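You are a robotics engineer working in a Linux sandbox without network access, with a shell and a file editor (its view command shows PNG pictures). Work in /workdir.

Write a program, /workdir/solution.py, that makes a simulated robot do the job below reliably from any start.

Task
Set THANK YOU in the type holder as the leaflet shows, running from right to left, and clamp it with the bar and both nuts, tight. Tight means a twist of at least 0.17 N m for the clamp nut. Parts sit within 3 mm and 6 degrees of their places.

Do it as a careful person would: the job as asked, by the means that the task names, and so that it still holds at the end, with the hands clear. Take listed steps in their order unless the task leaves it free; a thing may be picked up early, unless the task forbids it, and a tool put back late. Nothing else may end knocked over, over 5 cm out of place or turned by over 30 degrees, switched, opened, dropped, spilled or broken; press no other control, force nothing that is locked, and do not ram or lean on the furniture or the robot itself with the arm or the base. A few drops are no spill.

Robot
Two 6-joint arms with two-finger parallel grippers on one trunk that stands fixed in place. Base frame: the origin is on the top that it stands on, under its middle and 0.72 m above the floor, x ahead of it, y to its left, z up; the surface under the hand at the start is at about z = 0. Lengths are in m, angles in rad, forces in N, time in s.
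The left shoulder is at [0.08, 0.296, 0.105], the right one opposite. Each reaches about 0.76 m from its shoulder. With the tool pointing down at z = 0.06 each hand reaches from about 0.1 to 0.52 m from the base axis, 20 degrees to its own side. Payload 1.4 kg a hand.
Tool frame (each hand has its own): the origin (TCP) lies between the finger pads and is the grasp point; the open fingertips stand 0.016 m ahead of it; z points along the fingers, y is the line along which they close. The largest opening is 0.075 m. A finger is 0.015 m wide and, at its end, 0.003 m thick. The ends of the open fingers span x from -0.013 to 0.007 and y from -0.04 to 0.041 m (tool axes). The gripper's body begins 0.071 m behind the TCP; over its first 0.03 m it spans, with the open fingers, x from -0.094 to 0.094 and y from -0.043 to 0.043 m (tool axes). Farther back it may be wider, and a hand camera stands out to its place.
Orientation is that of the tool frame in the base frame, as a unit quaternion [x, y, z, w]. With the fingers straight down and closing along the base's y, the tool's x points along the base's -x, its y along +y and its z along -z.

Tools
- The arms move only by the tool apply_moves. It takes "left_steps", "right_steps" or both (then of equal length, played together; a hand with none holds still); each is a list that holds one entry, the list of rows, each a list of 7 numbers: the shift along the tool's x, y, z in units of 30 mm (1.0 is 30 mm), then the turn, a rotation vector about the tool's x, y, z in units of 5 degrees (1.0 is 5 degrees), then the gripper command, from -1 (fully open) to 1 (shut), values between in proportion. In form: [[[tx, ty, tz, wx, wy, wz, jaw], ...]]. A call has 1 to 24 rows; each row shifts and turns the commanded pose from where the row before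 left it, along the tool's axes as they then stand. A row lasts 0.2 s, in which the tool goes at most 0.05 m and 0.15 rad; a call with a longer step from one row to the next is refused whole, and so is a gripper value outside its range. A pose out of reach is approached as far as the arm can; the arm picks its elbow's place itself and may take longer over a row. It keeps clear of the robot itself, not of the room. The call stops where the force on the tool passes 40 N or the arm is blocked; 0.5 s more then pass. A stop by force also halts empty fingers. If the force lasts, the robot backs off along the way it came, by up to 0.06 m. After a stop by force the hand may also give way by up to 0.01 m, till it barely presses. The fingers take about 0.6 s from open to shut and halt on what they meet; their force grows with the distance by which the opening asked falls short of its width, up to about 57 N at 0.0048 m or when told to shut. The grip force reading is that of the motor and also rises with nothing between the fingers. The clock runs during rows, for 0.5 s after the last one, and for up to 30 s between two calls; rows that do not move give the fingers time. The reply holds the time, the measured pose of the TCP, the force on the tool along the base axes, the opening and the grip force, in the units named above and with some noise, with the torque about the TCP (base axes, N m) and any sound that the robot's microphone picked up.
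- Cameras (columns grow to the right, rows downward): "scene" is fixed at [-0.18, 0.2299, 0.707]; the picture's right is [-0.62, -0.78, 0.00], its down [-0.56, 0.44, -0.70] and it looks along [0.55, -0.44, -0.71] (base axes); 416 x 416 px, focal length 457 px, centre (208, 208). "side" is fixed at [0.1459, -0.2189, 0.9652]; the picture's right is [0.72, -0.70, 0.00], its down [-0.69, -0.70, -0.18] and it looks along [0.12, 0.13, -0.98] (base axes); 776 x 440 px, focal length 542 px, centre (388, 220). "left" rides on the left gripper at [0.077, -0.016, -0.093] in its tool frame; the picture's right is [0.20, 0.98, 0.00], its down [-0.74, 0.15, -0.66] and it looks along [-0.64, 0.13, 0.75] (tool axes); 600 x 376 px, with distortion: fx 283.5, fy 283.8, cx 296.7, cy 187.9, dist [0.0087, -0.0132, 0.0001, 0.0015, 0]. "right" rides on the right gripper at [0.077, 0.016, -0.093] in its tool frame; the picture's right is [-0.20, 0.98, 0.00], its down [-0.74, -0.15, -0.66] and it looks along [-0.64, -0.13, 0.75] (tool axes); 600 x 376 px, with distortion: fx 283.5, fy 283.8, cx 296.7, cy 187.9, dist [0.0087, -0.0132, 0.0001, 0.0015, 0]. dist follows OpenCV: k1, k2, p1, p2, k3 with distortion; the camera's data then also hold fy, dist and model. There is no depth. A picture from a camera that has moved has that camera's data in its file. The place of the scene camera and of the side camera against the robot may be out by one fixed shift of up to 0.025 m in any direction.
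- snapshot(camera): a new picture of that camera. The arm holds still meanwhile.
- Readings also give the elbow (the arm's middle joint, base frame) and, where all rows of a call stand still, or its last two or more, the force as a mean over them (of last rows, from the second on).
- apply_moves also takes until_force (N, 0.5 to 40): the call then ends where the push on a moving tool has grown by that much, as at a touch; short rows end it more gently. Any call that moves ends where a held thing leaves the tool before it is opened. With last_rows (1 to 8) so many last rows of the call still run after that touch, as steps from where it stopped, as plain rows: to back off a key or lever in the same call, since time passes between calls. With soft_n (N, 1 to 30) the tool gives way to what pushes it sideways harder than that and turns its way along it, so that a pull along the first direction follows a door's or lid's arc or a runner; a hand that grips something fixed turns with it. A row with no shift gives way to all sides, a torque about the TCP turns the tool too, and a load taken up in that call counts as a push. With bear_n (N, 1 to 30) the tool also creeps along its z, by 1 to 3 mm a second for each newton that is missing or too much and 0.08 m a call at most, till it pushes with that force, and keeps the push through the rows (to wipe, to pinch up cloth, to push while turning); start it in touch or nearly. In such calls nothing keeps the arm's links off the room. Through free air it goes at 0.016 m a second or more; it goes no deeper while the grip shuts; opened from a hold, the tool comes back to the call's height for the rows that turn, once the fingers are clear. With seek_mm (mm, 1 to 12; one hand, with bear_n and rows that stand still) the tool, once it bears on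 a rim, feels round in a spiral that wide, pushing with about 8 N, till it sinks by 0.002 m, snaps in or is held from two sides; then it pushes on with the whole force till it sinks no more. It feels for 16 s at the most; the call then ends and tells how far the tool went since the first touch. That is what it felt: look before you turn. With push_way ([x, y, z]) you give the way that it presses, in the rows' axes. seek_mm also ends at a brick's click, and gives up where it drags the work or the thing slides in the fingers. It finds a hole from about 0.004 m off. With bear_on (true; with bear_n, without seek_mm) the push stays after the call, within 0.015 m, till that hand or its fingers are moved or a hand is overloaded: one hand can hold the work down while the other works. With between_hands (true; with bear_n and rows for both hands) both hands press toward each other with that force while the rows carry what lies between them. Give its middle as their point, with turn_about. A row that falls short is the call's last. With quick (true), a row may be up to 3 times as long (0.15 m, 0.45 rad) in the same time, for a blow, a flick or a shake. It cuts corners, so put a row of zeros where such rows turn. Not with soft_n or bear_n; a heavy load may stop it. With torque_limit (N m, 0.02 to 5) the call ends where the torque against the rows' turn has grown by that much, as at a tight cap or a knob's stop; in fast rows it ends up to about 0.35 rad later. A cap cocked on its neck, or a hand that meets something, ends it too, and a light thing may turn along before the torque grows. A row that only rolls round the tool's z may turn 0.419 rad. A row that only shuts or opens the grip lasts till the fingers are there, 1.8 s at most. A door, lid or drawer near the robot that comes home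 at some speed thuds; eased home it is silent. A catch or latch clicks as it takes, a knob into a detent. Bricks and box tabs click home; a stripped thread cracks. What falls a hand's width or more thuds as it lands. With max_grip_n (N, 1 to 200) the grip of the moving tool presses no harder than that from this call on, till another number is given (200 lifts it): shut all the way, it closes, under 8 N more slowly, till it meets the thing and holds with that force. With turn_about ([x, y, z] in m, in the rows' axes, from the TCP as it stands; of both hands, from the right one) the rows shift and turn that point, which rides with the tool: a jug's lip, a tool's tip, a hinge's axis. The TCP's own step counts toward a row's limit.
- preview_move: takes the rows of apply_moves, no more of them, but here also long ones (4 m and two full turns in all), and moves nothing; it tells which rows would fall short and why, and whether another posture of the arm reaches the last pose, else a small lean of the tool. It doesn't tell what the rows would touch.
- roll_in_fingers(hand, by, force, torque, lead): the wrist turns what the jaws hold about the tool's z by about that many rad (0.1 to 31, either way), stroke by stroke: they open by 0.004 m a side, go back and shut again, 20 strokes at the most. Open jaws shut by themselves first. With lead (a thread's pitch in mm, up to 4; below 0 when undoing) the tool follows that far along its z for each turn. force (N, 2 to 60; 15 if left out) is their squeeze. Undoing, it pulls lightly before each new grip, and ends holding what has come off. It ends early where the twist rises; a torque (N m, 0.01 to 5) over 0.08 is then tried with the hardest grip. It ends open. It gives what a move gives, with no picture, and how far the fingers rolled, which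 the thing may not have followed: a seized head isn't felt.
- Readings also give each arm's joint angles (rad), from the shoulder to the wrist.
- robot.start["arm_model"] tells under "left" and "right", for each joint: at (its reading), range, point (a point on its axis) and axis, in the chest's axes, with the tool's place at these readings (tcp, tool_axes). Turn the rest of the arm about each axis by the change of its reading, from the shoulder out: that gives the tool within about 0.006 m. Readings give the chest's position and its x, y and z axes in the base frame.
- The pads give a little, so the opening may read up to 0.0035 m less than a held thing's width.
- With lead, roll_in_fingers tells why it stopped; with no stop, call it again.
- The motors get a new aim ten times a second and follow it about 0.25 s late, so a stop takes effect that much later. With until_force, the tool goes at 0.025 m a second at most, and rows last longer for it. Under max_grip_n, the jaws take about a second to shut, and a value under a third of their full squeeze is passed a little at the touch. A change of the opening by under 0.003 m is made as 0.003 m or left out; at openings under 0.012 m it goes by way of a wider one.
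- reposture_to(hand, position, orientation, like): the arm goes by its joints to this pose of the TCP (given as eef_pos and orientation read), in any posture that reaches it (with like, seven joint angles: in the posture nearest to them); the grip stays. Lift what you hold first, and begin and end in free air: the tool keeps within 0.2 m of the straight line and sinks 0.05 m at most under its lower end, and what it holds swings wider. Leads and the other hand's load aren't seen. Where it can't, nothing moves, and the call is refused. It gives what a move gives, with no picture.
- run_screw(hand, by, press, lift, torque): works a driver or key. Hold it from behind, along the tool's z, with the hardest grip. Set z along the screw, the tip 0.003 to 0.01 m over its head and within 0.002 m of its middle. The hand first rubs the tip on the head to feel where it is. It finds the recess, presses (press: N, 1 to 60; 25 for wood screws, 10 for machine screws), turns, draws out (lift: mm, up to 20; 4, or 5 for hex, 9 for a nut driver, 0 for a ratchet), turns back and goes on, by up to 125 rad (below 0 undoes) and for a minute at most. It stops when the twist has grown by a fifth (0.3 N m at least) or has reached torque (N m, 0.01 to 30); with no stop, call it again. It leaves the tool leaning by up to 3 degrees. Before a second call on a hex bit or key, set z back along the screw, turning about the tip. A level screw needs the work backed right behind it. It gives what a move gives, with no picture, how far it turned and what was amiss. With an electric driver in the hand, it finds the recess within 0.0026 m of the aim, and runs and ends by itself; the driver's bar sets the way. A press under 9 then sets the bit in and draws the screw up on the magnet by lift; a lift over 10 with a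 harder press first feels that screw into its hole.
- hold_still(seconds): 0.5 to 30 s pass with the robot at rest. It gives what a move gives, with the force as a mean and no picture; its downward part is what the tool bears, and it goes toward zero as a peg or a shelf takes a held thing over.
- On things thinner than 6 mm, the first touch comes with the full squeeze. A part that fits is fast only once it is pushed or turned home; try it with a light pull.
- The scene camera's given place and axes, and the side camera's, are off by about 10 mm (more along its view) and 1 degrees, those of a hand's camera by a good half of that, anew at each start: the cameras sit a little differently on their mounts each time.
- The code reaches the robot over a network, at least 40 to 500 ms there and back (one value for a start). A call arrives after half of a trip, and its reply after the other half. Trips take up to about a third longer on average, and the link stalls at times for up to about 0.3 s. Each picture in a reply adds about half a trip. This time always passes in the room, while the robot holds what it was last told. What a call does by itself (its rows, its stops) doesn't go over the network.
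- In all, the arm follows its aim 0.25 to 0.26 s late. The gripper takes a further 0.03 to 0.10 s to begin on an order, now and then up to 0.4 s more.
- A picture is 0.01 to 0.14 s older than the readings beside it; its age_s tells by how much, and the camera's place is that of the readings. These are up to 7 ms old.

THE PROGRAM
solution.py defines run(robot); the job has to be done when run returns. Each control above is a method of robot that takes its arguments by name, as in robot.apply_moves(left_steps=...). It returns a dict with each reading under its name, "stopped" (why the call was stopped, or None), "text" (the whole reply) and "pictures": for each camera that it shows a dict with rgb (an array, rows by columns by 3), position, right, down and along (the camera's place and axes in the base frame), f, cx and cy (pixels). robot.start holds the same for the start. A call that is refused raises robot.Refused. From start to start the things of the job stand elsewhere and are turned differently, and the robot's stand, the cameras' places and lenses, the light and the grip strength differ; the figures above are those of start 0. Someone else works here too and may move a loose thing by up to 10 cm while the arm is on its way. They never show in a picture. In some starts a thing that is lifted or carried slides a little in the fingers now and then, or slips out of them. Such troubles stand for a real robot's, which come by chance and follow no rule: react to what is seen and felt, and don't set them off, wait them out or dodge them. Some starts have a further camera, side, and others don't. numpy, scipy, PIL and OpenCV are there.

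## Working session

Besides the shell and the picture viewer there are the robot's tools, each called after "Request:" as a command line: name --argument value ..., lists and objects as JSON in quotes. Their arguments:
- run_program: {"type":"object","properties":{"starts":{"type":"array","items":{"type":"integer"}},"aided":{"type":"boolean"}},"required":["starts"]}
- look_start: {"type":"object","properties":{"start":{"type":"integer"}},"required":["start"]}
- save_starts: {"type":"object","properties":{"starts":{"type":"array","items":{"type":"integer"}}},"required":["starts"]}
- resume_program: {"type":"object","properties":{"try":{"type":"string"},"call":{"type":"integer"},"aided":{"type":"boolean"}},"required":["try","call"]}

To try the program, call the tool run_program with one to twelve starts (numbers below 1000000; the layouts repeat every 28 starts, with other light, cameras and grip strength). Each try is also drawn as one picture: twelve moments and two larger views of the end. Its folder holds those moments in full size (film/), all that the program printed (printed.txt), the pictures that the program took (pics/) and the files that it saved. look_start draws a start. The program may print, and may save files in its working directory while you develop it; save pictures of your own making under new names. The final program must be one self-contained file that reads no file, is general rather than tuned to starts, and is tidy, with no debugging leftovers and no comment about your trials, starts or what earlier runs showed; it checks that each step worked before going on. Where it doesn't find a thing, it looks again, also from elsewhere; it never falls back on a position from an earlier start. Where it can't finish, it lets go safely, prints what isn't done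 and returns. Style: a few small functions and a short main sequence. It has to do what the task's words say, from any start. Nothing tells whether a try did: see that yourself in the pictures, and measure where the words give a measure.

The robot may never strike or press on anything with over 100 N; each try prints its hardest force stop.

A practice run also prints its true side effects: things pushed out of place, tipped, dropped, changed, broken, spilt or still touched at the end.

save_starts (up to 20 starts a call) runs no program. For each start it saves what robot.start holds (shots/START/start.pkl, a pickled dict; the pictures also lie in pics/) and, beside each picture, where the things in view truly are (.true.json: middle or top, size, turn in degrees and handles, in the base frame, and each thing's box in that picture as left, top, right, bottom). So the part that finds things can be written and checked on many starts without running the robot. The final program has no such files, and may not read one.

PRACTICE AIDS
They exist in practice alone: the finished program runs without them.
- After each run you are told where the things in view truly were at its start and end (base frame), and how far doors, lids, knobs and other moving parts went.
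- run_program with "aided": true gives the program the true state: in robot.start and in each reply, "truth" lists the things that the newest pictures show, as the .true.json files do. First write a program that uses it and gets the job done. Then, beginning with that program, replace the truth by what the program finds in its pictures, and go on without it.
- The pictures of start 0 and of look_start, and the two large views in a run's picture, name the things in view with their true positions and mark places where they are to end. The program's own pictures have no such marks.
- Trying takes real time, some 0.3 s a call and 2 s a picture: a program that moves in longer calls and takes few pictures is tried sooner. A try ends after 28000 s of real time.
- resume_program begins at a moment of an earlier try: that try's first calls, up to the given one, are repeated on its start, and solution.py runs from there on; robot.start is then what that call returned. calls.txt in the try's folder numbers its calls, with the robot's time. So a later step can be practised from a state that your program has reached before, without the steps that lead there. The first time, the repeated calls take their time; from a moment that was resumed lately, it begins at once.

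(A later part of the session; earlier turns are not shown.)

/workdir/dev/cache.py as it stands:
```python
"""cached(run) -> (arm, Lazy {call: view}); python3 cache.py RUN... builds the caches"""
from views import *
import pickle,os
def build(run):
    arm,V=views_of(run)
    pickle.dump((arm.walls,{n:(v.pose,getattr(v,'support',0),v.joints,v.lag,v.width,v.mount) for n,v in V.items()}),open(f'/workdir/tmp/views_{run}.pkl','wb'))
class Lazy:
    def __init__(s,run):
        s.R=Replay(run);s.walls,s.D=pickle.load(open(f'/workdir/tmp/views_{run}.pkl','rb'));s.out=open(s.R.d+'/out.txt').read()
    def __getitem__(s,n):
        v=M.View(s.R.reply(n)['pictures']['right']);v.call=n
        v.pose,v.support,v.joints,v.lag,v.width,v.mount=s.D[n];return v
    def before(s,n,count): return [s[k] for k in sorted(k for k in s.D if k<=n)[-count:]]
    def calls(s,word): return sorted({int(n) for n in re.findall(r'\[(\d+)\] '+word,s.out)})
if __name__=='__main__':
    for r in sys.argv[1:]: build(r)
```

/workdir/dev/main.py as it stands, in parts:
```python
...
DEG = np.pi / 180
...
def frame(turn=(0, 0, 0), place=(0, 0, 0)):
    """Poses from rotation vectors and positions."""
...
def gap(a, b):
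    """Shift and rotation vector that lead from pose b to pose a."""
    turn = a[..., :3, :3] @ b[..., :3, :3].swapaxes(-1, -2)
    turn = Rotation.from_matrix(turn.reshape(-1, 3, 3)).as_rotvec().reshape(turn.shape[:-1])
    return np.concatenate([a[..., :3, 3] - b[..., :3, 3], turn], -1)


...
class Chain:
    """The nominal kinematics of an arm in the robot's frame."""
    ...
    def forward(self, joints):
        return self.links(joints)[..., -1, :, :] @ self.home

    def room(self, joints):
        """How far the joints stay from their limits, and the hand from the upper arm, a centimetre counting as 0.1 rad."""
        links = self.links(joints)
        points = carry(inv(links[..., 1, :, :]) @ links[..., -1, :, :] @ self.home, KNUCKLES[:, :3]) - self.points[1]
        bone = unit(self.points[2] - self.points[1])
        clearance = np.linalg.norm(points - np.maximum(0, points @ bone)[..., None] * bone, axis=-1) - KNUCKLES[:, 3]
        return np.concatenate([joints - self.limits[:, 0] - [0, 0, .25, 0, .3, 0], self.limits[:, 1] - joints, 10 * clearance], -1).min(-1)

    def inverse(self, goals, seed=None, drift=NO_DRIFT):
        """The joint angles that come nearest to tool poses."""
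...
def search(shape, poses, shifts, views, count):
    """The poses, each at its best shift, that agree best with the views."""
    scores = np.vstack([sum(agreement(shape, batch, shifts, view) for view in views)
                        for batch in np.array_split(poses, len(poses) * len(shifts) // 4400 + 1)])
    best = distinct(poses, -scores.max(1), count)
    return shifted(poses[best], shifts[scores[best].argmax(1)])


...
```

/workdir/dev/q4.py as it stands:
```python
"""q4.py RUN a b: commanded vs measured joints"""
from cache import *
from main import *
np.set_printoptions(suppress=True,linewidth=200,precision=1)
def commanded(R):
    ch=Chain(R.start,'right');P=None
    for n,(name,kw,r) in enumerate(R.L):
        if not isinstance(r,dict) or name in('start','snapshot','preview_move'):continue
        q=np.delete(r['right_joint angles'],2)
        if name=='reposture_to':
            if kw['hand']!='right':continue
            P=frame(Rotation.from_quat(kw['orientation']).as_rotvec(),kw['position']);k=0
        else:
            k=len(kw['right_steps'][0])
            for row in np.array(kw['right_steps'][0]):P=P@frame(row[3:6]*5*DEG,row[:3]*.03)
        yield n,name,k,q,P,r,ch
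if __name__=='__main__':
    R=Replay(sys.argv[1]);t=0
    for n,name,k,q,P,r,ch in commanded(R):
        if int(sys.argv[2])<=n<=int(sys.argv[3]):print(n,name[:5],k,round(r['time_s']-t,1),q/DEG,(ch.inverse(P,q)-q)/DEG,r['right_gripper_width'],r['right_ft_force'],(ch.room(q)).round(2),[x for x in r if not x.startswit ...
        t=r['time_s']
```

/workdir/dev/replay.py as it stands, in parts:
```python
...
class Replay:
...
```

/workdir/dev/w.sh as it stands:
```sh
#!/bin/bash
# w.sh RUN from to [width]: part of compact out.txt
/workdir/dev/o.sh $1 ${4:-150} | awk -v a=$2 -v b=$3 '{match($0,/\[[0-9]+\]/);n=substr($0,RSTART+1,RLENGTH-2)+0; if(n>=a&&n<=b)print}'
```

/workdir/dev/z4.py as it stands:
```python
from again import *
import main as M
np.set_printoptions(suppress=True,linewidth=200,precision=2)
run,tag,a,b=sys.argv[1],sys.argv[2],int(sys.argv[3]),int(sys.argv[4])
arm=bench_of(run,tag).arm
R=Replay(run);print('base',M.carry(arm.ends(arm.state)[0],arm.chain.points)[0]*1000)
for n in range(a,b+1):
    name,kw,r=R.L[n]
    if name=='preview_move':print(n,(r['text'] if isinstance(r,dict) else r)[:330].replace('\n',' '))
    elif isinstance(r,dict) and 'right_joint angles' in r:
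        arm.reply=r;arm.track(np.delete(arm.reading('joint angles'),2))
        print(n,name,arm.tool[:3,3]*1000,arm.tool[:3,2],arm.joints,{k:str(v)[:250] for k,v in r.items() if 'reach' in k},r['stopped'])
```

```bash
cd /workdir/dev; cat > q6.py <<'E'
from q4 import *
np.set_printoptions(suppress=True,linewidth=200,precision=2)
X=[];Y=[]
for run in ('036_start99','036_start111','034_start83','034_start72'):
    R=Replay(run);C={n:(q,P,r) for n,name,k,q,P,r,ch in commanded(R)};ch=Chain(R.start,'right')
    if run=='036_start111':print(ch.room(np.array([[1.21,-0.38,2.29,1.28,1.54,0.31],[1.24,-0.38,2.33,1.25,1.55,0.35],[0.58,-0.23,2.33,1.39,1.51,.55],[.46,-.44,2.34,1.41,1.55,.51]])))
    for n,(name,kw,r) in enumerate(R.L):
        if n in C:q,P,_=C[n]
        if name=='preview_move' and isinstance(r,dict) and np.abs(gap(P,ch.forward(q))).max()<.06:
            rows=np.array(kw['right_steps'][0]);Ps=np.array(list(itertools.accumulate(frame(rows[:,3:6]*5*DEG,rows[:,:3]*.03),np.matmul,initial=P)))[1:]
            m=re.search(r'fall short: row (\d+).*?: ([^;]*)',r['text'])
            k=int(m[1]) if m else len(Ps)
            if m and 'body' not in m[2]:continue
            near=np.linalg.norm(Ps[:k,:2,3]-ch.points[0,:2],axis=1)<.2
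            if near.any():
                J=ch.inverse(Ps[:k][near]);X+=list(np.c_[J,ch.room(J),Ps[:k][near,:3,3]]);Y+=list(((np.arange(k)==k-1)&bool(m))[near])
X,i=np.unique(np.array(X).round(3),axis=0,return_index=True);Y=np.array(Y)[i];pickle.dump((X,Y),open('/workdir/tmp/prev.pkl','wb'))
for lo,hi in ((.045,1),(0,.045)):
    s=(X[:,9]>lo)&(X[:,9]<hi);print('z',lo,hi)
    for a in np.arange(-.2,.34,.04):
        t=s&(X[:,6]>a)&(X[:,6]<=a+.04);print(round(a,2),t.sum(),Y[t].sum(),end=' | ')
print();print(X[Y&(X[:,6]>.08)][::6])
E
OMP_NUM_THREADS=1 python3 q6.py
```

```text
[0.26 0.29 0.13 0.08]
z 0.045 1
-0.2 0 0 | -0.16 9 9 | -0.12 25 24 | -0.08 44 21 | -0.04 27 3 | 0.0 144 1 | 0.04 633 18 | 0.08 898 23 | 0.12 1314 42 | 0.16 1659 15 | 0.2 802 2 | 0.24 276 3 | 0.28 120 0 | 0.32 51 0 | z 0 0.045
-0.2 0 0 | -0.16 0 0 | -0.12 0 0 | -0.08 0 0 | -0.04 0 0 | 0.0 9 9 | 0.04 20 17 | 0.08 12 4 | 0.12 13 1 | 0.16 60 13 | 0.2 23 3 | 0.24 1 0 | 0.28 0 0 | 0.32 0 0 | 
[[ 0.04 -0.18  2.39  1.41  1.07  0.12  0.08  0.12 -0.21  0.1 ]
 [ 0.62 -0.02  2.31  1.41  1.63  1.33  0.13  0.12 -0.21  0.05]
 [ 0.66 -0.04  2.46  1.2   1.19 -0.94  0.17  0.11 -0.23  0.02]
 [ 0.76 -0.55  2.39  1.38  1.48  1.19  0.1   0.09 -0.19  0.09]
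 [ 0.85 -0.47  2.32  1.43  1.71  0.82  0.1   0.11 -0.23  0.09]
 [ 0.87 -0.08  2.33  1.31  1.41 -0.67  0.18  0.12 -0.23  0.05]
 [ 0.96 -0.05  2.31  1.36  1.74  1.02  0.18  0.11 -0.21  0.05]
 [ 1.03  0.03  2.29  1.33  1.62  0.2   0.14  0.11 -0.22  0.06]
 [ 1.16 -0.06  2.33  1.38  1.47 -1.27  0.15  0.12 -0.22  0.05]
 [ 1.22 -0.94  2.53  1.19  1.36  1.37  0.17  0.03 -0.16  0.1 ]
 [ 1.25 -0.3   2.52  0.98  1.55  0.35  0.21  0.08 -0.18  0.02]
 [ 1.25 -0.29  2.53  0.97  1.54  0.36  0.22  0.08 -0.18  0.02]
 [ 1.29 -0.    2.31  1.44  1.94  1.53  0.1   0.11 -0.21  0.05]
 [ 1.38 -0.7   2.59  1.02  1.69  0.45  0.11  0.08 -0.18  0.04]
 [ 1.45 -0.13  2.45  1.08  1.76  0.59  0.36  0.08 -0.19  0.02]
 [ 1.49  0.02  2.35  1.34  1.66 -0.78  0.14  0.11 -0.22  0.05]
 [ 1.55 -0.15  2.33  1.42  1.91  0.74  0.11  0.09 -0.22  0.07]
 [ 1.58 -0.29  2.45  1.28  1.97  0.81  0.1   0.09 -0.22  0.05]]
```

```bash
cd /workdir/dev; export OMP_NUM_THREADS=1; ./w.sh 036_start111 452 640 | grep -v -E 'step|miss' | cut -c1-170; python3 z4.py 036_start111 6 464 492 | cut -c1-200; python3 - <<'E'
from q4 import *
np.set_printoptions(suppress=True,linewidth=200,precision=3)
for run,ns in (('036_start111',(84,116)),('036_start99',(928,)),('034_start83',(87,648)),('034_start72',(473,))):
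    R=Replay(run)
    for n,name,k,q,P,r,ch in commanded(R):
        if n in ns:
            J=ch.inverse(P,q);print(run,n,k,P[:3,3],J,ch.room(J),r['right_gripper_width'],r['text'][:0],R.L[n][1]['right_steps'][0][-4])
E
```

```text
[452] sight K [-0.43  0.19 -0.12  0.12 -0.    0.38] 35 0.74 0.56
[452] CHECKPOINT 6 call 452 t 830.5
[462] examine True spacer spacer [-179.27  -94.81    4.75] 90 66 0.7 3
[462] plan spacer 144 33.8 way 2 16 17.1 tool z [ 0.26  0.03 -0.97] [-15.99  -0.61  20.5 ]
[478] sight spacer [ 0.26 -0.44  0.13  0.35 -0.19 -0.5 ] 28 0.7 0.46
[480] sight spacer [-0.23  0.21  0.09  0.27 -0.04 -0.25] 30 0.72 0.42
[489] grasp 0 18.0 17.0
[490] hold spacer [-0.85 -0.05 -0.02 -0.04 -0.07  0.07] 6 7 0.56 0.017 
[492] set_down 0 [-170.   30.   13.] [-0. -1.  0.] [ 0.   -0.01 -1.  ]
[493] hold spacer [-0.46 -0.12  0.03 -0.15  0.16  0.23] 7 8 0.56 0.017 
[510] examine True spacer spacer [-171.03   21.63   12.89] 90 68 0.66 3
[510] plan spacer 48 13.0 way 0 2 5.9 tool z [-0.01  0.74 -0.67] [-12.43   2.5   27.42]
[523] sight spacer [ 0.17 -0.1   0.2   0.17  0.03 -0.  ] 22 0.65 0.69
[525] sight spacer [-0.1   0.02  0.12 -0.    0.15  0.45] 17 0.57 0.69
[530] grasp 2 20.0 18.9
[531] hold spacer [ 0.83 -0.04  0.01 -0.08 -0.06  0.27] 6 7 0.47 0.0189 
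[533] set_down 0 [-165.     28.66   13.  ] [-0.5  -0.87  0.  ] [ 0.03 -0.02 -1.  ]
[534] hold spacer [-0.5   0.09  0.01 -0.02 -0.31  0.26] 15 16 0.66 0.0189 
[550] examine True spacer spacer [-169.92   20.84   12.82] 90 55 0.63 3
[550] plan spacer 48 13.2 way 0 2 6.1 tool z [ 0.37  0.65 -0.67] [-12.43   2.5   27.42]
[553] sight spacer [ 1.78  1.42 -0.49  1.22 -2.18 -1.61] 30 0.76 0.38
[555] sight spacer [-0.99 -0.75  0.35 -0.29  1.99 -0.96] 23 0.68 0.35
[566] grasp 0 18.0 16.7
[567] hold spacer [-0.94 -0.05 -0.04  0.19 -0.25  0.05] 11 17 0.62 0.0167 
[570] set_down 0 [-2. 90.  9.] [ 0.2  -0.    0.98] [ 0.51 -0.   -0.86]
[571] hold spacer [0.39 0.13 0.1  0.07 0.83 0.12] 13 19 0.66 0.0167 
[588] examine True spacer spacer [-2.82 89.89 18.01] 1 66 0.66 3
[588] plan spacer 0 0.7 way 0 1 0.2 tool z [-0.01  0.   -1.  ] [-4.4  2.5 28.5]
[592] sight spacer [ 0.14 -0.01 -0.01  0.14  0.32 -0.63] 27 0.7 0.52
[596] sight spacer [-0.12 -0.06 -0.08  0.22  0.33 -0.73] 27 0.69 0.53
[605] grasp 0 18.0 16.7
[606] hold spacer [-0.37  0.16  0.01 -0.05 -0.4   0.03] 11 12 0.51 0.0167 
[609] hold spacer [-0.38 -0.12  0.01  0.3   0.4  -0.04] 17 20 0.61 0.0167 
[613] hold spacer [ 0.08 -0.08  0.01  0.2  -0.52 -0.03] 18 24 0.63 0.0167 
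[617] RETRY
[619] hold spacer [ 0.16  0.08 -0.   -0.01 -0.57 -0.06] 14 17 0.57 0.0167 
[626] hold spacer [-0.18 -0.09  0.    0.05 -0.49  0.15] 20 23 0.65 0.0167 
[637] sight spacer [ 0.04 -0.33 -0.05  0.03  0.05  0.22] 7 0.55 0.59
[637] CHECKPOINT 7 call 637 t 1178.8
base [-103.67 -216.64   62.54]
464 right hand would fall short: row 21, 24 (row 21: the arm would meet the robot's body; short by 0.013 m and 0.087 rad; no clear posture reaches the last pose from here; it does with the tool turned
465 right hand would fall short: row 21, 24 (row 21: the arm would meet the robot's body; short by 0.014 m and 0.087 rad; no clear posture reaches the last pose from here; it does with the tool turned
466 right hand would fall short: row 21 (row 21: the arm would meet the robot's body; short by 0.012 m and 0.087 rad; no clear posture reaches the last pose from here; it does with the tool turned by 
467 right hand would fall short: row 17, 21, 24 (row 17: the arm would meet the robot's body; short by 0.03 m and 0.035 rad; no clear posture reaches the last pose from here)
468 right hand would fall short: row 17, 21, 24 (row 17: the arm would meet the robot's body; short by 0.03 m and 0.035 rad; no clear posture reaches the last pose from here)
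469 right hand would fall short: row 17, 21, 24 (row 17: the arm would meet the robot's body; short by 0.02 m and 0.017 rad; no clear posture reaches the last pose from here)
470 right hand would fall short: row 17, 21, 24 (row 17: the arm would meet the robot's body; short by 0.037 m and 0.035 rad; no clear posture reaches the last pose from here)
471 right hand would fall short: row 16, 17, 18, 20, 21, 22, 23, 24 (row 16: the arm would meet the robot's body; short by 0.004 m and 0.0 rad; no clear posture reaches the last pose from here; it doe
472 right hand would fall short: row 17, 18, 19, 20, 21, 22, 23, 24 (row 17: the arm would meet the robot's body; short by 0.039 m and 0.035 rad; no clear posture reaches the last pose from here; it d
473 right hand would fall short: row 17, 18, 20, 21, 22, 23, 24 (row 17: the arm would meet the robot's body; short by 0.035 m and 0.035 rad; no clear posture reaches the last pose from here; it does 
474 right hand would fall short: row 16, 17, 18, 19, 20, 21, 22, 23, 24 (row 16: the arm would meet the robot's body; short by 0.003 m and 0.0 rad; no clear posture reaches the last pose from here; it
475 every row is in reach
476 apply_moves [-141.58  -78.83  107.82] [ 0.13  0.01 -0.99] [ 1.32 -0.31  2.19  1.37  1.68 -0.43] {} None
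477 apply_moves [-187.76 -106.2    47.4 ] [ 0.26  0.03 -0.97] [ 1.5  -0.18  2.34  1.19  1.77  0.63] {} None
479 apply_moves [-182.98 -106.29   32.26] [ 0.26  0.04 -0.97] [ 1.48 -0.17  2.4   1.11  1.78  0.61] {} None
481 apply_moves [-179.   -108.73   22.21] [ 0.26  0.03 -0.96] [ 1.47 -0.17  2.44  1.07  1.78  0.61] {} None
482 apply_moves [-178.55 -107.77   21.82] [ 0.26  0.02 -0.97] [ 1.46 -0.16  2.43  1.07  1.77  0.59] {} None
483 apply_moves [-178.55 -107.77   21.82] [ 0.26  0.02 -0.97] [ 1.46 -0.16  2.43  1.07  1.77  0.59] {} None
484 apply_moves [-178.75 -107.41   21.7 ] [ 0.26  0.02 -0.97] [ 1.46 -0.16  2.43  1.07  1.77  0.59] {} None
485 apply_moves [-178.71 -107.4    21.71] [ 0.26  0.02 -0.97] [ 1.46 -0.16  2.43  1.07  1.77  0.59] {} None
486 apply_moves [-178.82 -106.99   21.58] [ 0.25  0.02 -0.97] [ 1.46 -0.16  2.43  1.07  1.76  0.59] {} None
487 apply_moves [-179.69 -105.38   21.05] [ 0.25  0.03 -0.97] [ 1.46 -0.16  2.43  1.06  1.77  0.59] {} None
488 reposture_to [-179.27 -105.94   21.78] [ 0.25  0.03 -0.97] [ 1.46 -0.16  2.43  1.07  1.77  0.59] {} None
489 apply_moves [-179.34 -103.88   49.25] [ 0.24  0.04 -0.97] [ 1.45 -0.22  2.35  1.19  1.77  0.59] {} None
491 every row is in reach
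492 apply_moves [-166.52   12.31   48.52] [ 0.01  0.01 -1.  ] [1.01 0.07 2.07 1.04 1.56 0.24] {} None
036_start111 84 19 [ 0.078 -0.181  0.046] [ 1.234 -0.332  2.433  1.108  1.525  0.343] 0.2700943803913946 0.0282  [-0.05231068831179816, -0.031000855103964962, 1.2996831365088686, 0.001515611556933654, 0.0001986940103118006, 4.593237396493888e-05, 0.2533333333333334]
036_start111 116 18 [ 0.078 -0.181  0.046] [ 1.254 -0.343  2.44   1.102  1.543  0.363] 0.2770592919177883 0.0282  [-0.032669089993022746, -0.012466094309447156, 1.2911902693876292, 0.0014498170704153963, 0.0001999366414133044, 7.154042914336652e-05, 0.2533333333333334]
036_start99 928 24 [ 0.111 -0.223  0.049] [ 0.587 -0.176  2.419  1.251  1.494  0.562] 0.10057277397027886 0.029  [-0.41366513689542983, 0.15613898373008547, 1.2664632490271486, 0.0006962152077360499, 0.00060166632999095, 0.00018236191182199665, 0.187413986347574]
034_start83 87 13 [ 0.079 -0.184  0.047] [ 1.242 -0.353  2.44   1.115  1.538  0.329] 0.23291304417788672 0.0276  [-0.0439229272143557, -0.01634068898780372, 1.2829426450277153, 0.0014431195002030303, 7.596562089134171e-05, 3.554466118286456e-05, 0.2533333333333334]
034_start83 648 21 [ 0.079 -0.181  0.047] [ 1.241 -0.341  2.432  1.109  1.533  0.326] 0.24680482399718007 0.0281  [-0.06297343135552488, -0.017817043895253702, 1.2833560927175034, 0.0010552617370379394, 0.0004079737636777028, 1.221498343977534e-05, 0.2533333333333334]
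034_start72 473 21 [ 0.099 -0.186  0.055] [ 1.203 -0.019  2.253  1.262  1.538 -0.012] 0.11001531939769167 0.0201  [-0.373477651625768, -0.01755825650562315, 1.0494721996100964, 0.0007909921910911199, 0.0005497811649183099, 0.00025365828362504915, 0.4666666666666667]
```

```bash
cd /workdir; wc -l src/*.py
```

```text
  161 src/a_geometry.py
  224 src/b_view.py
  283 src/c_arm.py
  161 src/d_motion.py
  330 src/e_parts.py
  153 src/f_grips.py
  153 src/g_bench.py
  203 src/h_hands.py
  206 src/i_job.py
 1874 total
```

```bash
cd /workdir; cat src/a_geometry.py src/b_view.py
```

```text
"""Set THANK YOU in the type holder and clamp it with the bar and both nuts.

All poses are 4x4 matrices in the holder's frame: the origin lies on the table under the
holder's middle, x runs to the right along the slot, y away from the robot, z up. The hand
camera is located against the mat and the holder in every picture, which also calibrates
the arm; parts are found by fitting their edges.
"""
import contextlib
import copy
import functools
import itertools

import cv2
import numpy as np
from scipy.linalg import hadamard
from scipy.spatial import ConvexHull
from scipy.spatial.transform import Rotation

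MM = 0.001
DEG = np.pi / 180
EX, EY, EZ = np.eye(3)


class Failure(Exception):
    """The job can't be finished."""


class Trouble(Failure):
    """A step did not work out, but may be tried again."""


# ---------------------------------------------------------------- poses and solids

def unit(v):
    return v / (np.linalg.norm(v, axis=-1, keepdims=True) + 1e-12)


def frame(turn=(0, 0, 0), place=(0, 0, 0)):
    """Poses from rotation vectors and positions."""
    turn, place = np.broadcast_arrays(np.asarray(turn, float), np.asarray(place, float))
    pose = np.zeros(turn.shape[:-1] + (4, 4))
    pose[..., :3, :3] = Rotation.from_rotvec(np.array(turn).reshape(-1, 3)).as_matrix().reshape(turn.shape + (3,))
    pose[..., :3, 3], pose[..., 3, 3] = place, 1
    return pose


def from_axes(x, z, place=(0, 0, 0)):
    """Poses with the given z axis and the x axis nearest to the given one."""
    x, z, place = np.broadcast_arrays(np.asarray(x, float), unit(np.asarray(z, float)), place)
    y = unit(np.cross(z, x))
    pose = frame(place=place)
    pose[..., :3, :3] = np.stack([np.cross(y, z), y, z], -1)
    return pose


def inv(pose):
    return np.linalg.inv(pose)


def carry(pose, points):
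    return np.asarray(points) @ pose[..., :3, :3].swapaxes(-1, -2) + pose[..., None, :3, 3]


def gap(a, b):
    """Shift and rotation vector that lead from pose b to pose a."""
    turn = a[..., :3, :3] @ b[..., :3, :3].swapaxes(-1, -2)
    turn = Rotation.from_matrix(turn.reshape(-1, 3, 3)).as_rotvec().reshape(turn.shape[:-1])
    return np.concatenate([a[..., :3, 3] - b[..., :3, 3], turn], -1)


def nudge(pose, step):
    """The inverse of gap: shift a pose and turn it about its own origin."""
    moved = frame(step[..., 3:]) @ pose
    moved[..., :3, 3] = pose[..., :3, 3] + step[..., :3]
    return moved


def shifted(pose, shift):
    return frame(place=shift) @ pose


def heading(angle):
    return np.stack([np.cos(angle), np.sin(angle), np.zeros_like(angle)], -1)


def grid(*axes):
    return np.stack(np.meshgrid(*axes, indexing='ij'), -1).reshape(-1, len(axes)).astype(float)


def outline(x, y, z):
    """The closed, counter-clockwise corner list of a level rectangle."""
    return np.array([[x[i], y[j], z] for i, j in ((0, 0), (1, 0), (1, 1), (0, 1), (0, 0))], float)


def along(lines, step):
    """Evenly spaced points and their directions on polylines, as an (n, 2, 3) array."""
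    samples = []
    for line in lines:
        for a, b in itertools.pairwise(np.asarray(line, float)):
            n = max(1, round(np.linalg.norm(b - a) / step))
            samples += [(a + (b - a) * (k + .5) / n, unit(b - a)) for k in range(n)]
    return np.array(samples)


class Solid:
    """A convex body."""

    def __init__(self, corners):
        self.corners = np.asarray(corners, float)
        planes = np.unique(ConvexHull(self.corners).equations.round(6) + 0., axis=0)
        self.normals, self.offsets = planes[:, :3], planes[:, 3]

    def moved(self, pose):
        return Solid(carry(pose, self.corners))

    def distance(self, points):
        """A lower bound of the distance, negative inside."""
        return (points @ self.normals.T + self.offsets).max(-1)

    def hides(self, points, eye, grow):
        """Whether the body, grown by a margin, stands between the points and the eye."""
        near = points @ self.normals.T + self.offsets - grow
        far = (eye @ self.normals.T + self.offsets - grow)[..., None, :]
        cross = near / np.where(near == far, 1e-12, near - far)
        return np.where(near > 0, np.where(far < near, cross, 2), 0).max(-1) < np.where(far > 0, np.where(near > 0, 0, cross), 1).min(-1)


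def box(x, y, z):
    return Solid(grid(x, y, z))


# ---------------------------------------------------------------- the work place and the hand

MAT_X, MAT_Y, MAT_Z = (-.2692, .2694), (-.0797, .1692), .008
HOLDER_X, HOLDER_Y, HOLDER_Z = (-.1221, .1221), (-.0381, .0381), .030
SLOT_X, SLOT_Y, SLOT_Z = (-.0739, .0739), (-.01435, .0092), .021
MAT, HOLDER, SLOT = box(MAT_X, MAT_Y, (0, MAT_Z)), box(HOLDER_X, HOLDER_Y, (MAT_Z, HOLDER_Z)), box(SLOT_X, SLOT_Y, (-1, 1))
MAT_EDGES = along([outline(MAT_X, MAT_Y, MAT_Z)], .005)
HOLDER_EDGES = along([outline(HOLDER_X, HOLDER_Y, HOLDER_Z)[::-1]], .003)
SLOT_EDGES = along([outline(SLOT_X, SLOT_Y, HOLDER_Z)], .002)
MAT_LINES = along([[(x, -.075, MAT_Z), (x, .165, MAT_Z)] for x in .0195 + .0254 * np.arange(-11, 10)] +
                  [[(-.265, y, MAT_Z), (.265, y, MAT_Z)] for y in .0075 + .0254 * np.arange(-3, 7)], .008)

OPEN = .075
TIP, FRONT = .016, .0065
FINGER_OUTER = MM * np.array([(6.5, 3.22, 15), (6.5, 5.18, 4), (6.5, 6.96, -6), (6.5, 9.59, -15),
                              (6.5, 15.85, -30), (6.5, 20.83, -42)])
FINGER_INNER = MM * np.array([(6.5, 0, 16), (-4.7, 0, 16), (-23.73, .47, -5), (-43.55, 1.55, -30)])
FINGER = [MM * np.array(part) for part in (
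    [(6.5, 0, 16), (-4.7, 0, 16), (6.5, 3, 16), (-4.7, 3, 16), (6.5, 1, -10), (6.5, 7.7, -10), (-27.7, .7, -10), (-27.7, 7.7, -10)],
    [(6.5, 1, -10), (6.5, 7.7, -10), (-27.7, .7, -10), (-27.7, 7.7, -10), (6.5, 3, -48), (6.5, 24.5, -48), (-62, 3, -48), (-62, 24.5, -48)],
    [(6.5, 3, -48), (6.5, 25.5, -48), (-94, 3, -52), (-94, 25.5, -52), (6.5, 3, -71), (6.5, 25.5, -71), (-94, 3, -71), (-94, 25.5, -71)])]
PALM = box((-.094, .016), (-.065, .065), (-.105, -.0635))


def both_fingers(points, width):
    return [points * [1, side, 1] + [0, side * width / 2, 0] for side in (1, -1)]


def hand_solids(width):
    return [Solid(corners) for part in FINGER for corners in both_fingers(part, width)] + [PALM]


# ---------------------------------------------------------------- pictures and edge fitting

LOCATED = .42


def blur(image, sigma):
    return cv2.GaussianBlur(image, (0, 0), sigma)


def slopes(image):
    return cv2.Sobel(image, -1, 1, 0, scale=1 / 8), cv2.Sobel(image, -1, 0, 1, scale=1 / 8)


def doubled(normal):
    """Directions with their angle doubled, so that opposite ones agree."""
    x, y = normal[..., 0], normal[..., 1]
    return np.stack([x * x - y * y, 2 * x * y], -1)


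class View:
    """A picture with its camera's pose and the hand that stands in front of it."""

    def __init__(self, picture, width=OPEN):
        self.picture, self.rgb = picture, np.asarray(picture['rgb'])
        self.size = np.array(self.rgb.shape[1::-1])
        self.focal = np.array([picture['f'], picture.get('fy', picture['f'])])
        self.centre = np.array([picture['cx'], picture['cy']]) - .5
        self.dist = np.array(picture.get('dist', np.zeros(5)), float)
        self.read = self.pose = from_axes(picture['right'], picture['along'], picture['position'])
        self.width, self.mount = width, None

    @property
    def eye(self):
        return self.pose[:3, 3]

    @property
    def tool(self):
        return self.pose @ inv(self.mount)

    def project(self, points):
        local = (points - self.eye) @ self.pose[:3, :3]
        flat = np.clip(local[..., :2] / np.maximum(local[..., 2:], 1e-3), -3, 3)
        x, y = flat[..., 0], flat[..., 1]
        r = np.minimum(x * x + y * y, 2.2)
        k1, k2, p1, p2, k3 = self.dist
        gain = 1 + r * (k1 + r * (k2 + r * k3))
        bent = [x * gain + 2 * p1 * x * y + p2 * (r + 2 * x * x), y * gain + p1 * (r + 2 * y * y) + 2 * p2 * x * y]
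        return np.stack(bent, -1) * self.focal + self.centre

    def inside(self, pixels, border=3):
        return ((pixels > border) & (pixels < self.size - 1 - border)).all(-1)

    def sample(self, image, pixels):
        """Read an image of any scale at pixel positions."""
        at = ((pixels + .5) * (image.shape[1] / self.size[0]) - .5).astype(np.float32).reshape(-1, 2)
        rows = np.resize(at, (len(at) // 1024 + 1, 1024, 2))
        values = cv2.remap(image, rows, None, cv2.INTER_LINEAR).reshape((-1,) + image.shape[2:])
        return values[:len(at)].reshape(pixels.shape[:-1] + image.shape[2:])

    @functools.lru_cache(maxsize=40)
    def field(self, name):
        return getattr(self, name)().astype(np.float32)

    def free(self):
        """1 where the room is seen, 0 on the hand and at the picture's border."""
        mask = np.ones(self.rgb.shape[:2], np.uint8)
        if self.mount is not None:
            for solid in hand_solids(self.width):
                pixels = self.project(carry(self.tool, solid.corners)).round().astype(np.int32)
                cv2.fillConvexPoly(mask, cv2.convexHull(pixels), 0)
        return cv2.erode(mask, np.ones((7, 7)), borderValue=0)

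    def greenness(self):
        red, green, _ = cv2.split(blur(self.rgb.astype(np.float32), 1))
        return (green - red) / (green + red + 20)

    def borders(self):
        """The fall of the greenness: the outlines of the mat and of what lies on it."""
        return np.dstack(slopes(-self.field('greenness'))) * self.field('free')[..., None] / .025

    def lines(self):
        """Thin bright lines, by strength and doubled direction."""
        gx, gy = slopes(np.log(blur(self.rgb.astype(np.float32).mean(2), .8) + 15))
        (xx, xy), (_, yy) = slopes(gx), slopes(gy)
        return np.dstack([yy - xx, -2 * xy]) / .008

    def edges(self):
        """Colour edges at twice the resolution, by strength and doubled direction."""
        image = cv2.resize(blur(self.rgb.astype(np.float32), .6), None, fx=2, fy=2, interpolation=cv2.INTER_CUBIC)
        gx, gy = slopes(image)
        field = blur(np.dstack([(gx * gx - gy * gy).sum(2), 2 * (gx * gy).sum(2)]), .8)
        field /= np.sqrt(np.linalg.norm(field, axis=2, keepdims=True)) + 1e-6
        return field / (.03 * cv2.resize(blur(self.rgb.astype(np.float32).mean(2), 5) + 40, None, fx=2, fy=2))[..., None]

    def rough(self):
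        """Edges of capped strength, blurred for a search."""
        field = self.field('edges')
        return cv2.resize(blur(field / np.maximum(1, np.linalg.norm(field, axis=2, keepdims=True)), 2), tuple(self.size))

    def sees(self, points, solids=()):
        """Whether points are in the picture and hidden neither by the hand nor by the solids."""
        seen = self.inside(self.project(points))
        for solid in solids:
            seen[seen] = ~solid.hides(points[seen], self.eye, -.2 * MM)
        if self.mount is not None:
            doubt = seen & (self.sample(self.field('free'), self.project(points)) < .5)
            local, hidden = carry(inv(self.tool), points[doubt]), False
            for solid in hand_solids(self.width):
                hidden = hidden | solid.hides(local, self.mount[:3, 3], .5 * MM)
            seen[doubt] = ~hidden
        return seen

    def normals(self, points, directions):
        """Pixels of edge points, the edges' normals there, and their length in pixels per metre."""
        pixels = self.project(points)
        run = (self.project(points + 1e-4 * directions) - pixels) / 1e-4
        return pixels, unit(run[..., ::-1] * [-1, 1]), np.linalg.norm(run, axis=-1)

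    def hits(self, name, points, directions, reach):
        """Where a field peaks across model edges.

        Gives each point's pixels per metre of shift along the three axes, and the offsets and
        strengths of the peaks on its normal.
        """
        pixels, normal, _ = self.normals(points, directions)
        step = .5 if reach < 5 else 1
        offsets = np.arange(-reach - step, reach + 1.5 * step, step)
        values = self.sample(self.field(name), pixels[..., None, :] + offsets[:, None] * normal[..., None, :])
        values = np.einsum('...sk,...k->...s', values, (normal if name == 'borders' else doubled(normal)).astype(np.float32))
        a, b, c = values[..., :-2], values[..., 1:-1], values[..., 2:]
        strength = np.where((b > a) & (b >= c) & (b > .2), np.minimum(b, 1 + .1 * b), 0)
        place = offsets[1:-1] + step * .5 * (a - c) / np.minimum(a - 2 * b + c, -1e-6)
        best = np.argsort(-strength, -1)[..., :3 if reach < 10 else 8]
        lever = [((self.project(points + 1e-5 * axis) - pixels) * normal).sum(-1) / 1e-5 for axis in np.eye(3)]
        return np.stack(lever, -1), np.take_along_axis(place, best, -1), np.take_along_axis(strength, best, -1)


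def twist_rows(lever, points, pivot):
    """How edge points move across their edges as their body shifts, and turns about a pivot."""
    return np.concatenate([lever, np.cross(points - pivot, lever)], -1)


def settle(rows, places, strengths, sigmas, stiffness, pull, weights=1.):
    """The step that best lays edge points on their peaks, with ever narrower matching.

    Gives the step, the information matrix and each point's support, from 0 to about 1.
    """
    step = np.zeros(rows.shape[:-2] + rows.shape[-1:])
    for sigma in sigmas:
        miss = places - rows @ step[..., None]
        share = strengths * np.exp(-.5 * (miss / sigma) ** 2)
        share *= np.asarray(weights)[..., None] / (share.sum(-1, keepdims=True) + .25) / sigma ** 2
        information = (rows.swapaxes(-1, -2) * share.sum(-1)[..., None, :]) @ rows + stiffness
        force = ((share * places).sum(-1)[..., None] * rows).sum(-2) + pull
        step = np.linalg.solve(information, force[..., None])[..., 0]
    miss = places - rows @ step[..., None]
    return step, information, (np.minimum(strengths, 1) * np.exp(-.5 * (miss / sigma) ** 2)).max(-1)


def landmarks(view, reach):
    """The mat's and the holder's edges in a view: rows for the camera's pose, and the peaks."""
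    kinds = [('borders', MAT_EDGES), ('borders', HOLDER_EDGES)] if reach > 10 else [
        ('borders', MAT_EDGES), ('edges', HOLDER_EDGES), ('edges', SLOT_EDGES), ('lines', MAT_LINES)]
    found = []
    for name, model in kinds:
        points, directions = model[view.sees(model[:, 0], [HOLDER])].swapaxes(0, 1)
        lever, places, strengths = view.hits(name, points, directions, reach)
        found.append((-twist_rows(lever, points, view.eye), places, strengths))
    return [np.concatenate(column) for column in zip(*found)]


def align(view, expected, stiffness, reaches):
    """Fit a view's pose to the landmarks. Gives the share of them that was found, and the information matrix."""
    view.pose = expected
    for reach in reaches:
        step, information, support = settle(*landmarks(view, reach), np.geomspace(reach / 2, max(.6, reach / 10), 5),
                                            stiffness, stiffness @ gap(expected, view.pose), .1)
        view.pose = nudge(view.pose, step)
    return support.sum() / (len(support) + 10), information


def find_mat(pictures):
    """The holder's frame in the robot's, roughly, from the fixed cameras."""
    cells = grid(np.arange(-.3, .9, .01), np.arange(-.8, .8, .01), [MAT_Z])
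    green = []
    for view in map(View, pictures):
        pixels = view.project(cells)
        green.append(np.clip(view.sample(view.field('greenness'), pixels) * 8, -.5, 1) * view.inside(pixels))
    green = np.mean(green, 0).reshape(120, 160).astype(np.float32)
    best = []
    for angle in np.arange(0, 360, 2) * DEG:
        x, y, _ = (grid(np.arange(-35, 36), np.arange(-35, 36), [0]) * .01 @ frame(angle * EZ)[:3, :3]).T
        beyond = np.maximum(np.abs(x) - MAT_X[1], np.abs(y - np.mean(MAT_Y)) - np.ptp(MAT_Y) / 2)
        holder = (np.abs(x) < HOLDER_X[1]) & (np.abs(y) < HOLDER_Y[1])
        match = cv2.filter2D(green, -1, np.where(holder, -1., np.where(beyond < 0, 1., -1. * (beyond < .04))).reshape(71, 71))
        match = np.where(cells @ heading(angle + np.pi / 2) > 0, match.ravel(), -np.inf)
        best.append((match.max(), angle, cells[match.argmax()] * [1, 1, 0]))
    _, angle, place = max(best, key=lambda entry: entry[0])
    return frame(angle * EZ, place)


def find_mount(views, nominal):
    """The hand camera's true pose in the tool frame, from the open fingers in its pictures."""
    lines = [FINGER_OUTER[:3], FINGER_OUTER[3:], FINGER_INNER, MM * np.array([(6.5, .7, 16), (6.5, 2.2, 16)])]
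    points, directions = along([side for line in lines for side in both_fingers(line, OPEN)], 1.5 * MM).swapaxes(0, 1)
    view = View(dict(views[0].picture))
    view.pose = nominal
    view.field = {name: np.median([other.field(name) for other in views], 0) for name in ('edges', 'rough')}.get
    shifts = grid(*[np.arange(-24, 25, 1.5) * MM] * 3)
    wanted = doubled(view.normals(points, directions)[1])
    score = [(view.sample(view.field('rough'), view.project(points - part[:, None])) * wanted).sum((1, 2))
             for part in np.array_split(shifts, 16)]
    view.pose = shifted(nominal, shifts[np.concatenate(score).argmax()])
    stiffness = np.diag(np.repeat([.02, .003], 3) ** -2)
    for reach in (4, 3, 2):
        lever, places, strengths = view.hits('edges', points, directions, reach)
        step, _, support = settle(-twist_rows(lever, points, view.eye), places, strengths,
                                  np.geomspace(reach / 2, .5, 5), stiffness, stiffness @ gap(nominal, view.pose))
        view.pose = nudge(view.pose, step)
    if support.mean() < .5:
        raise Trouble('the fingers are not recognised in the hand camera')
    return view.pose
```

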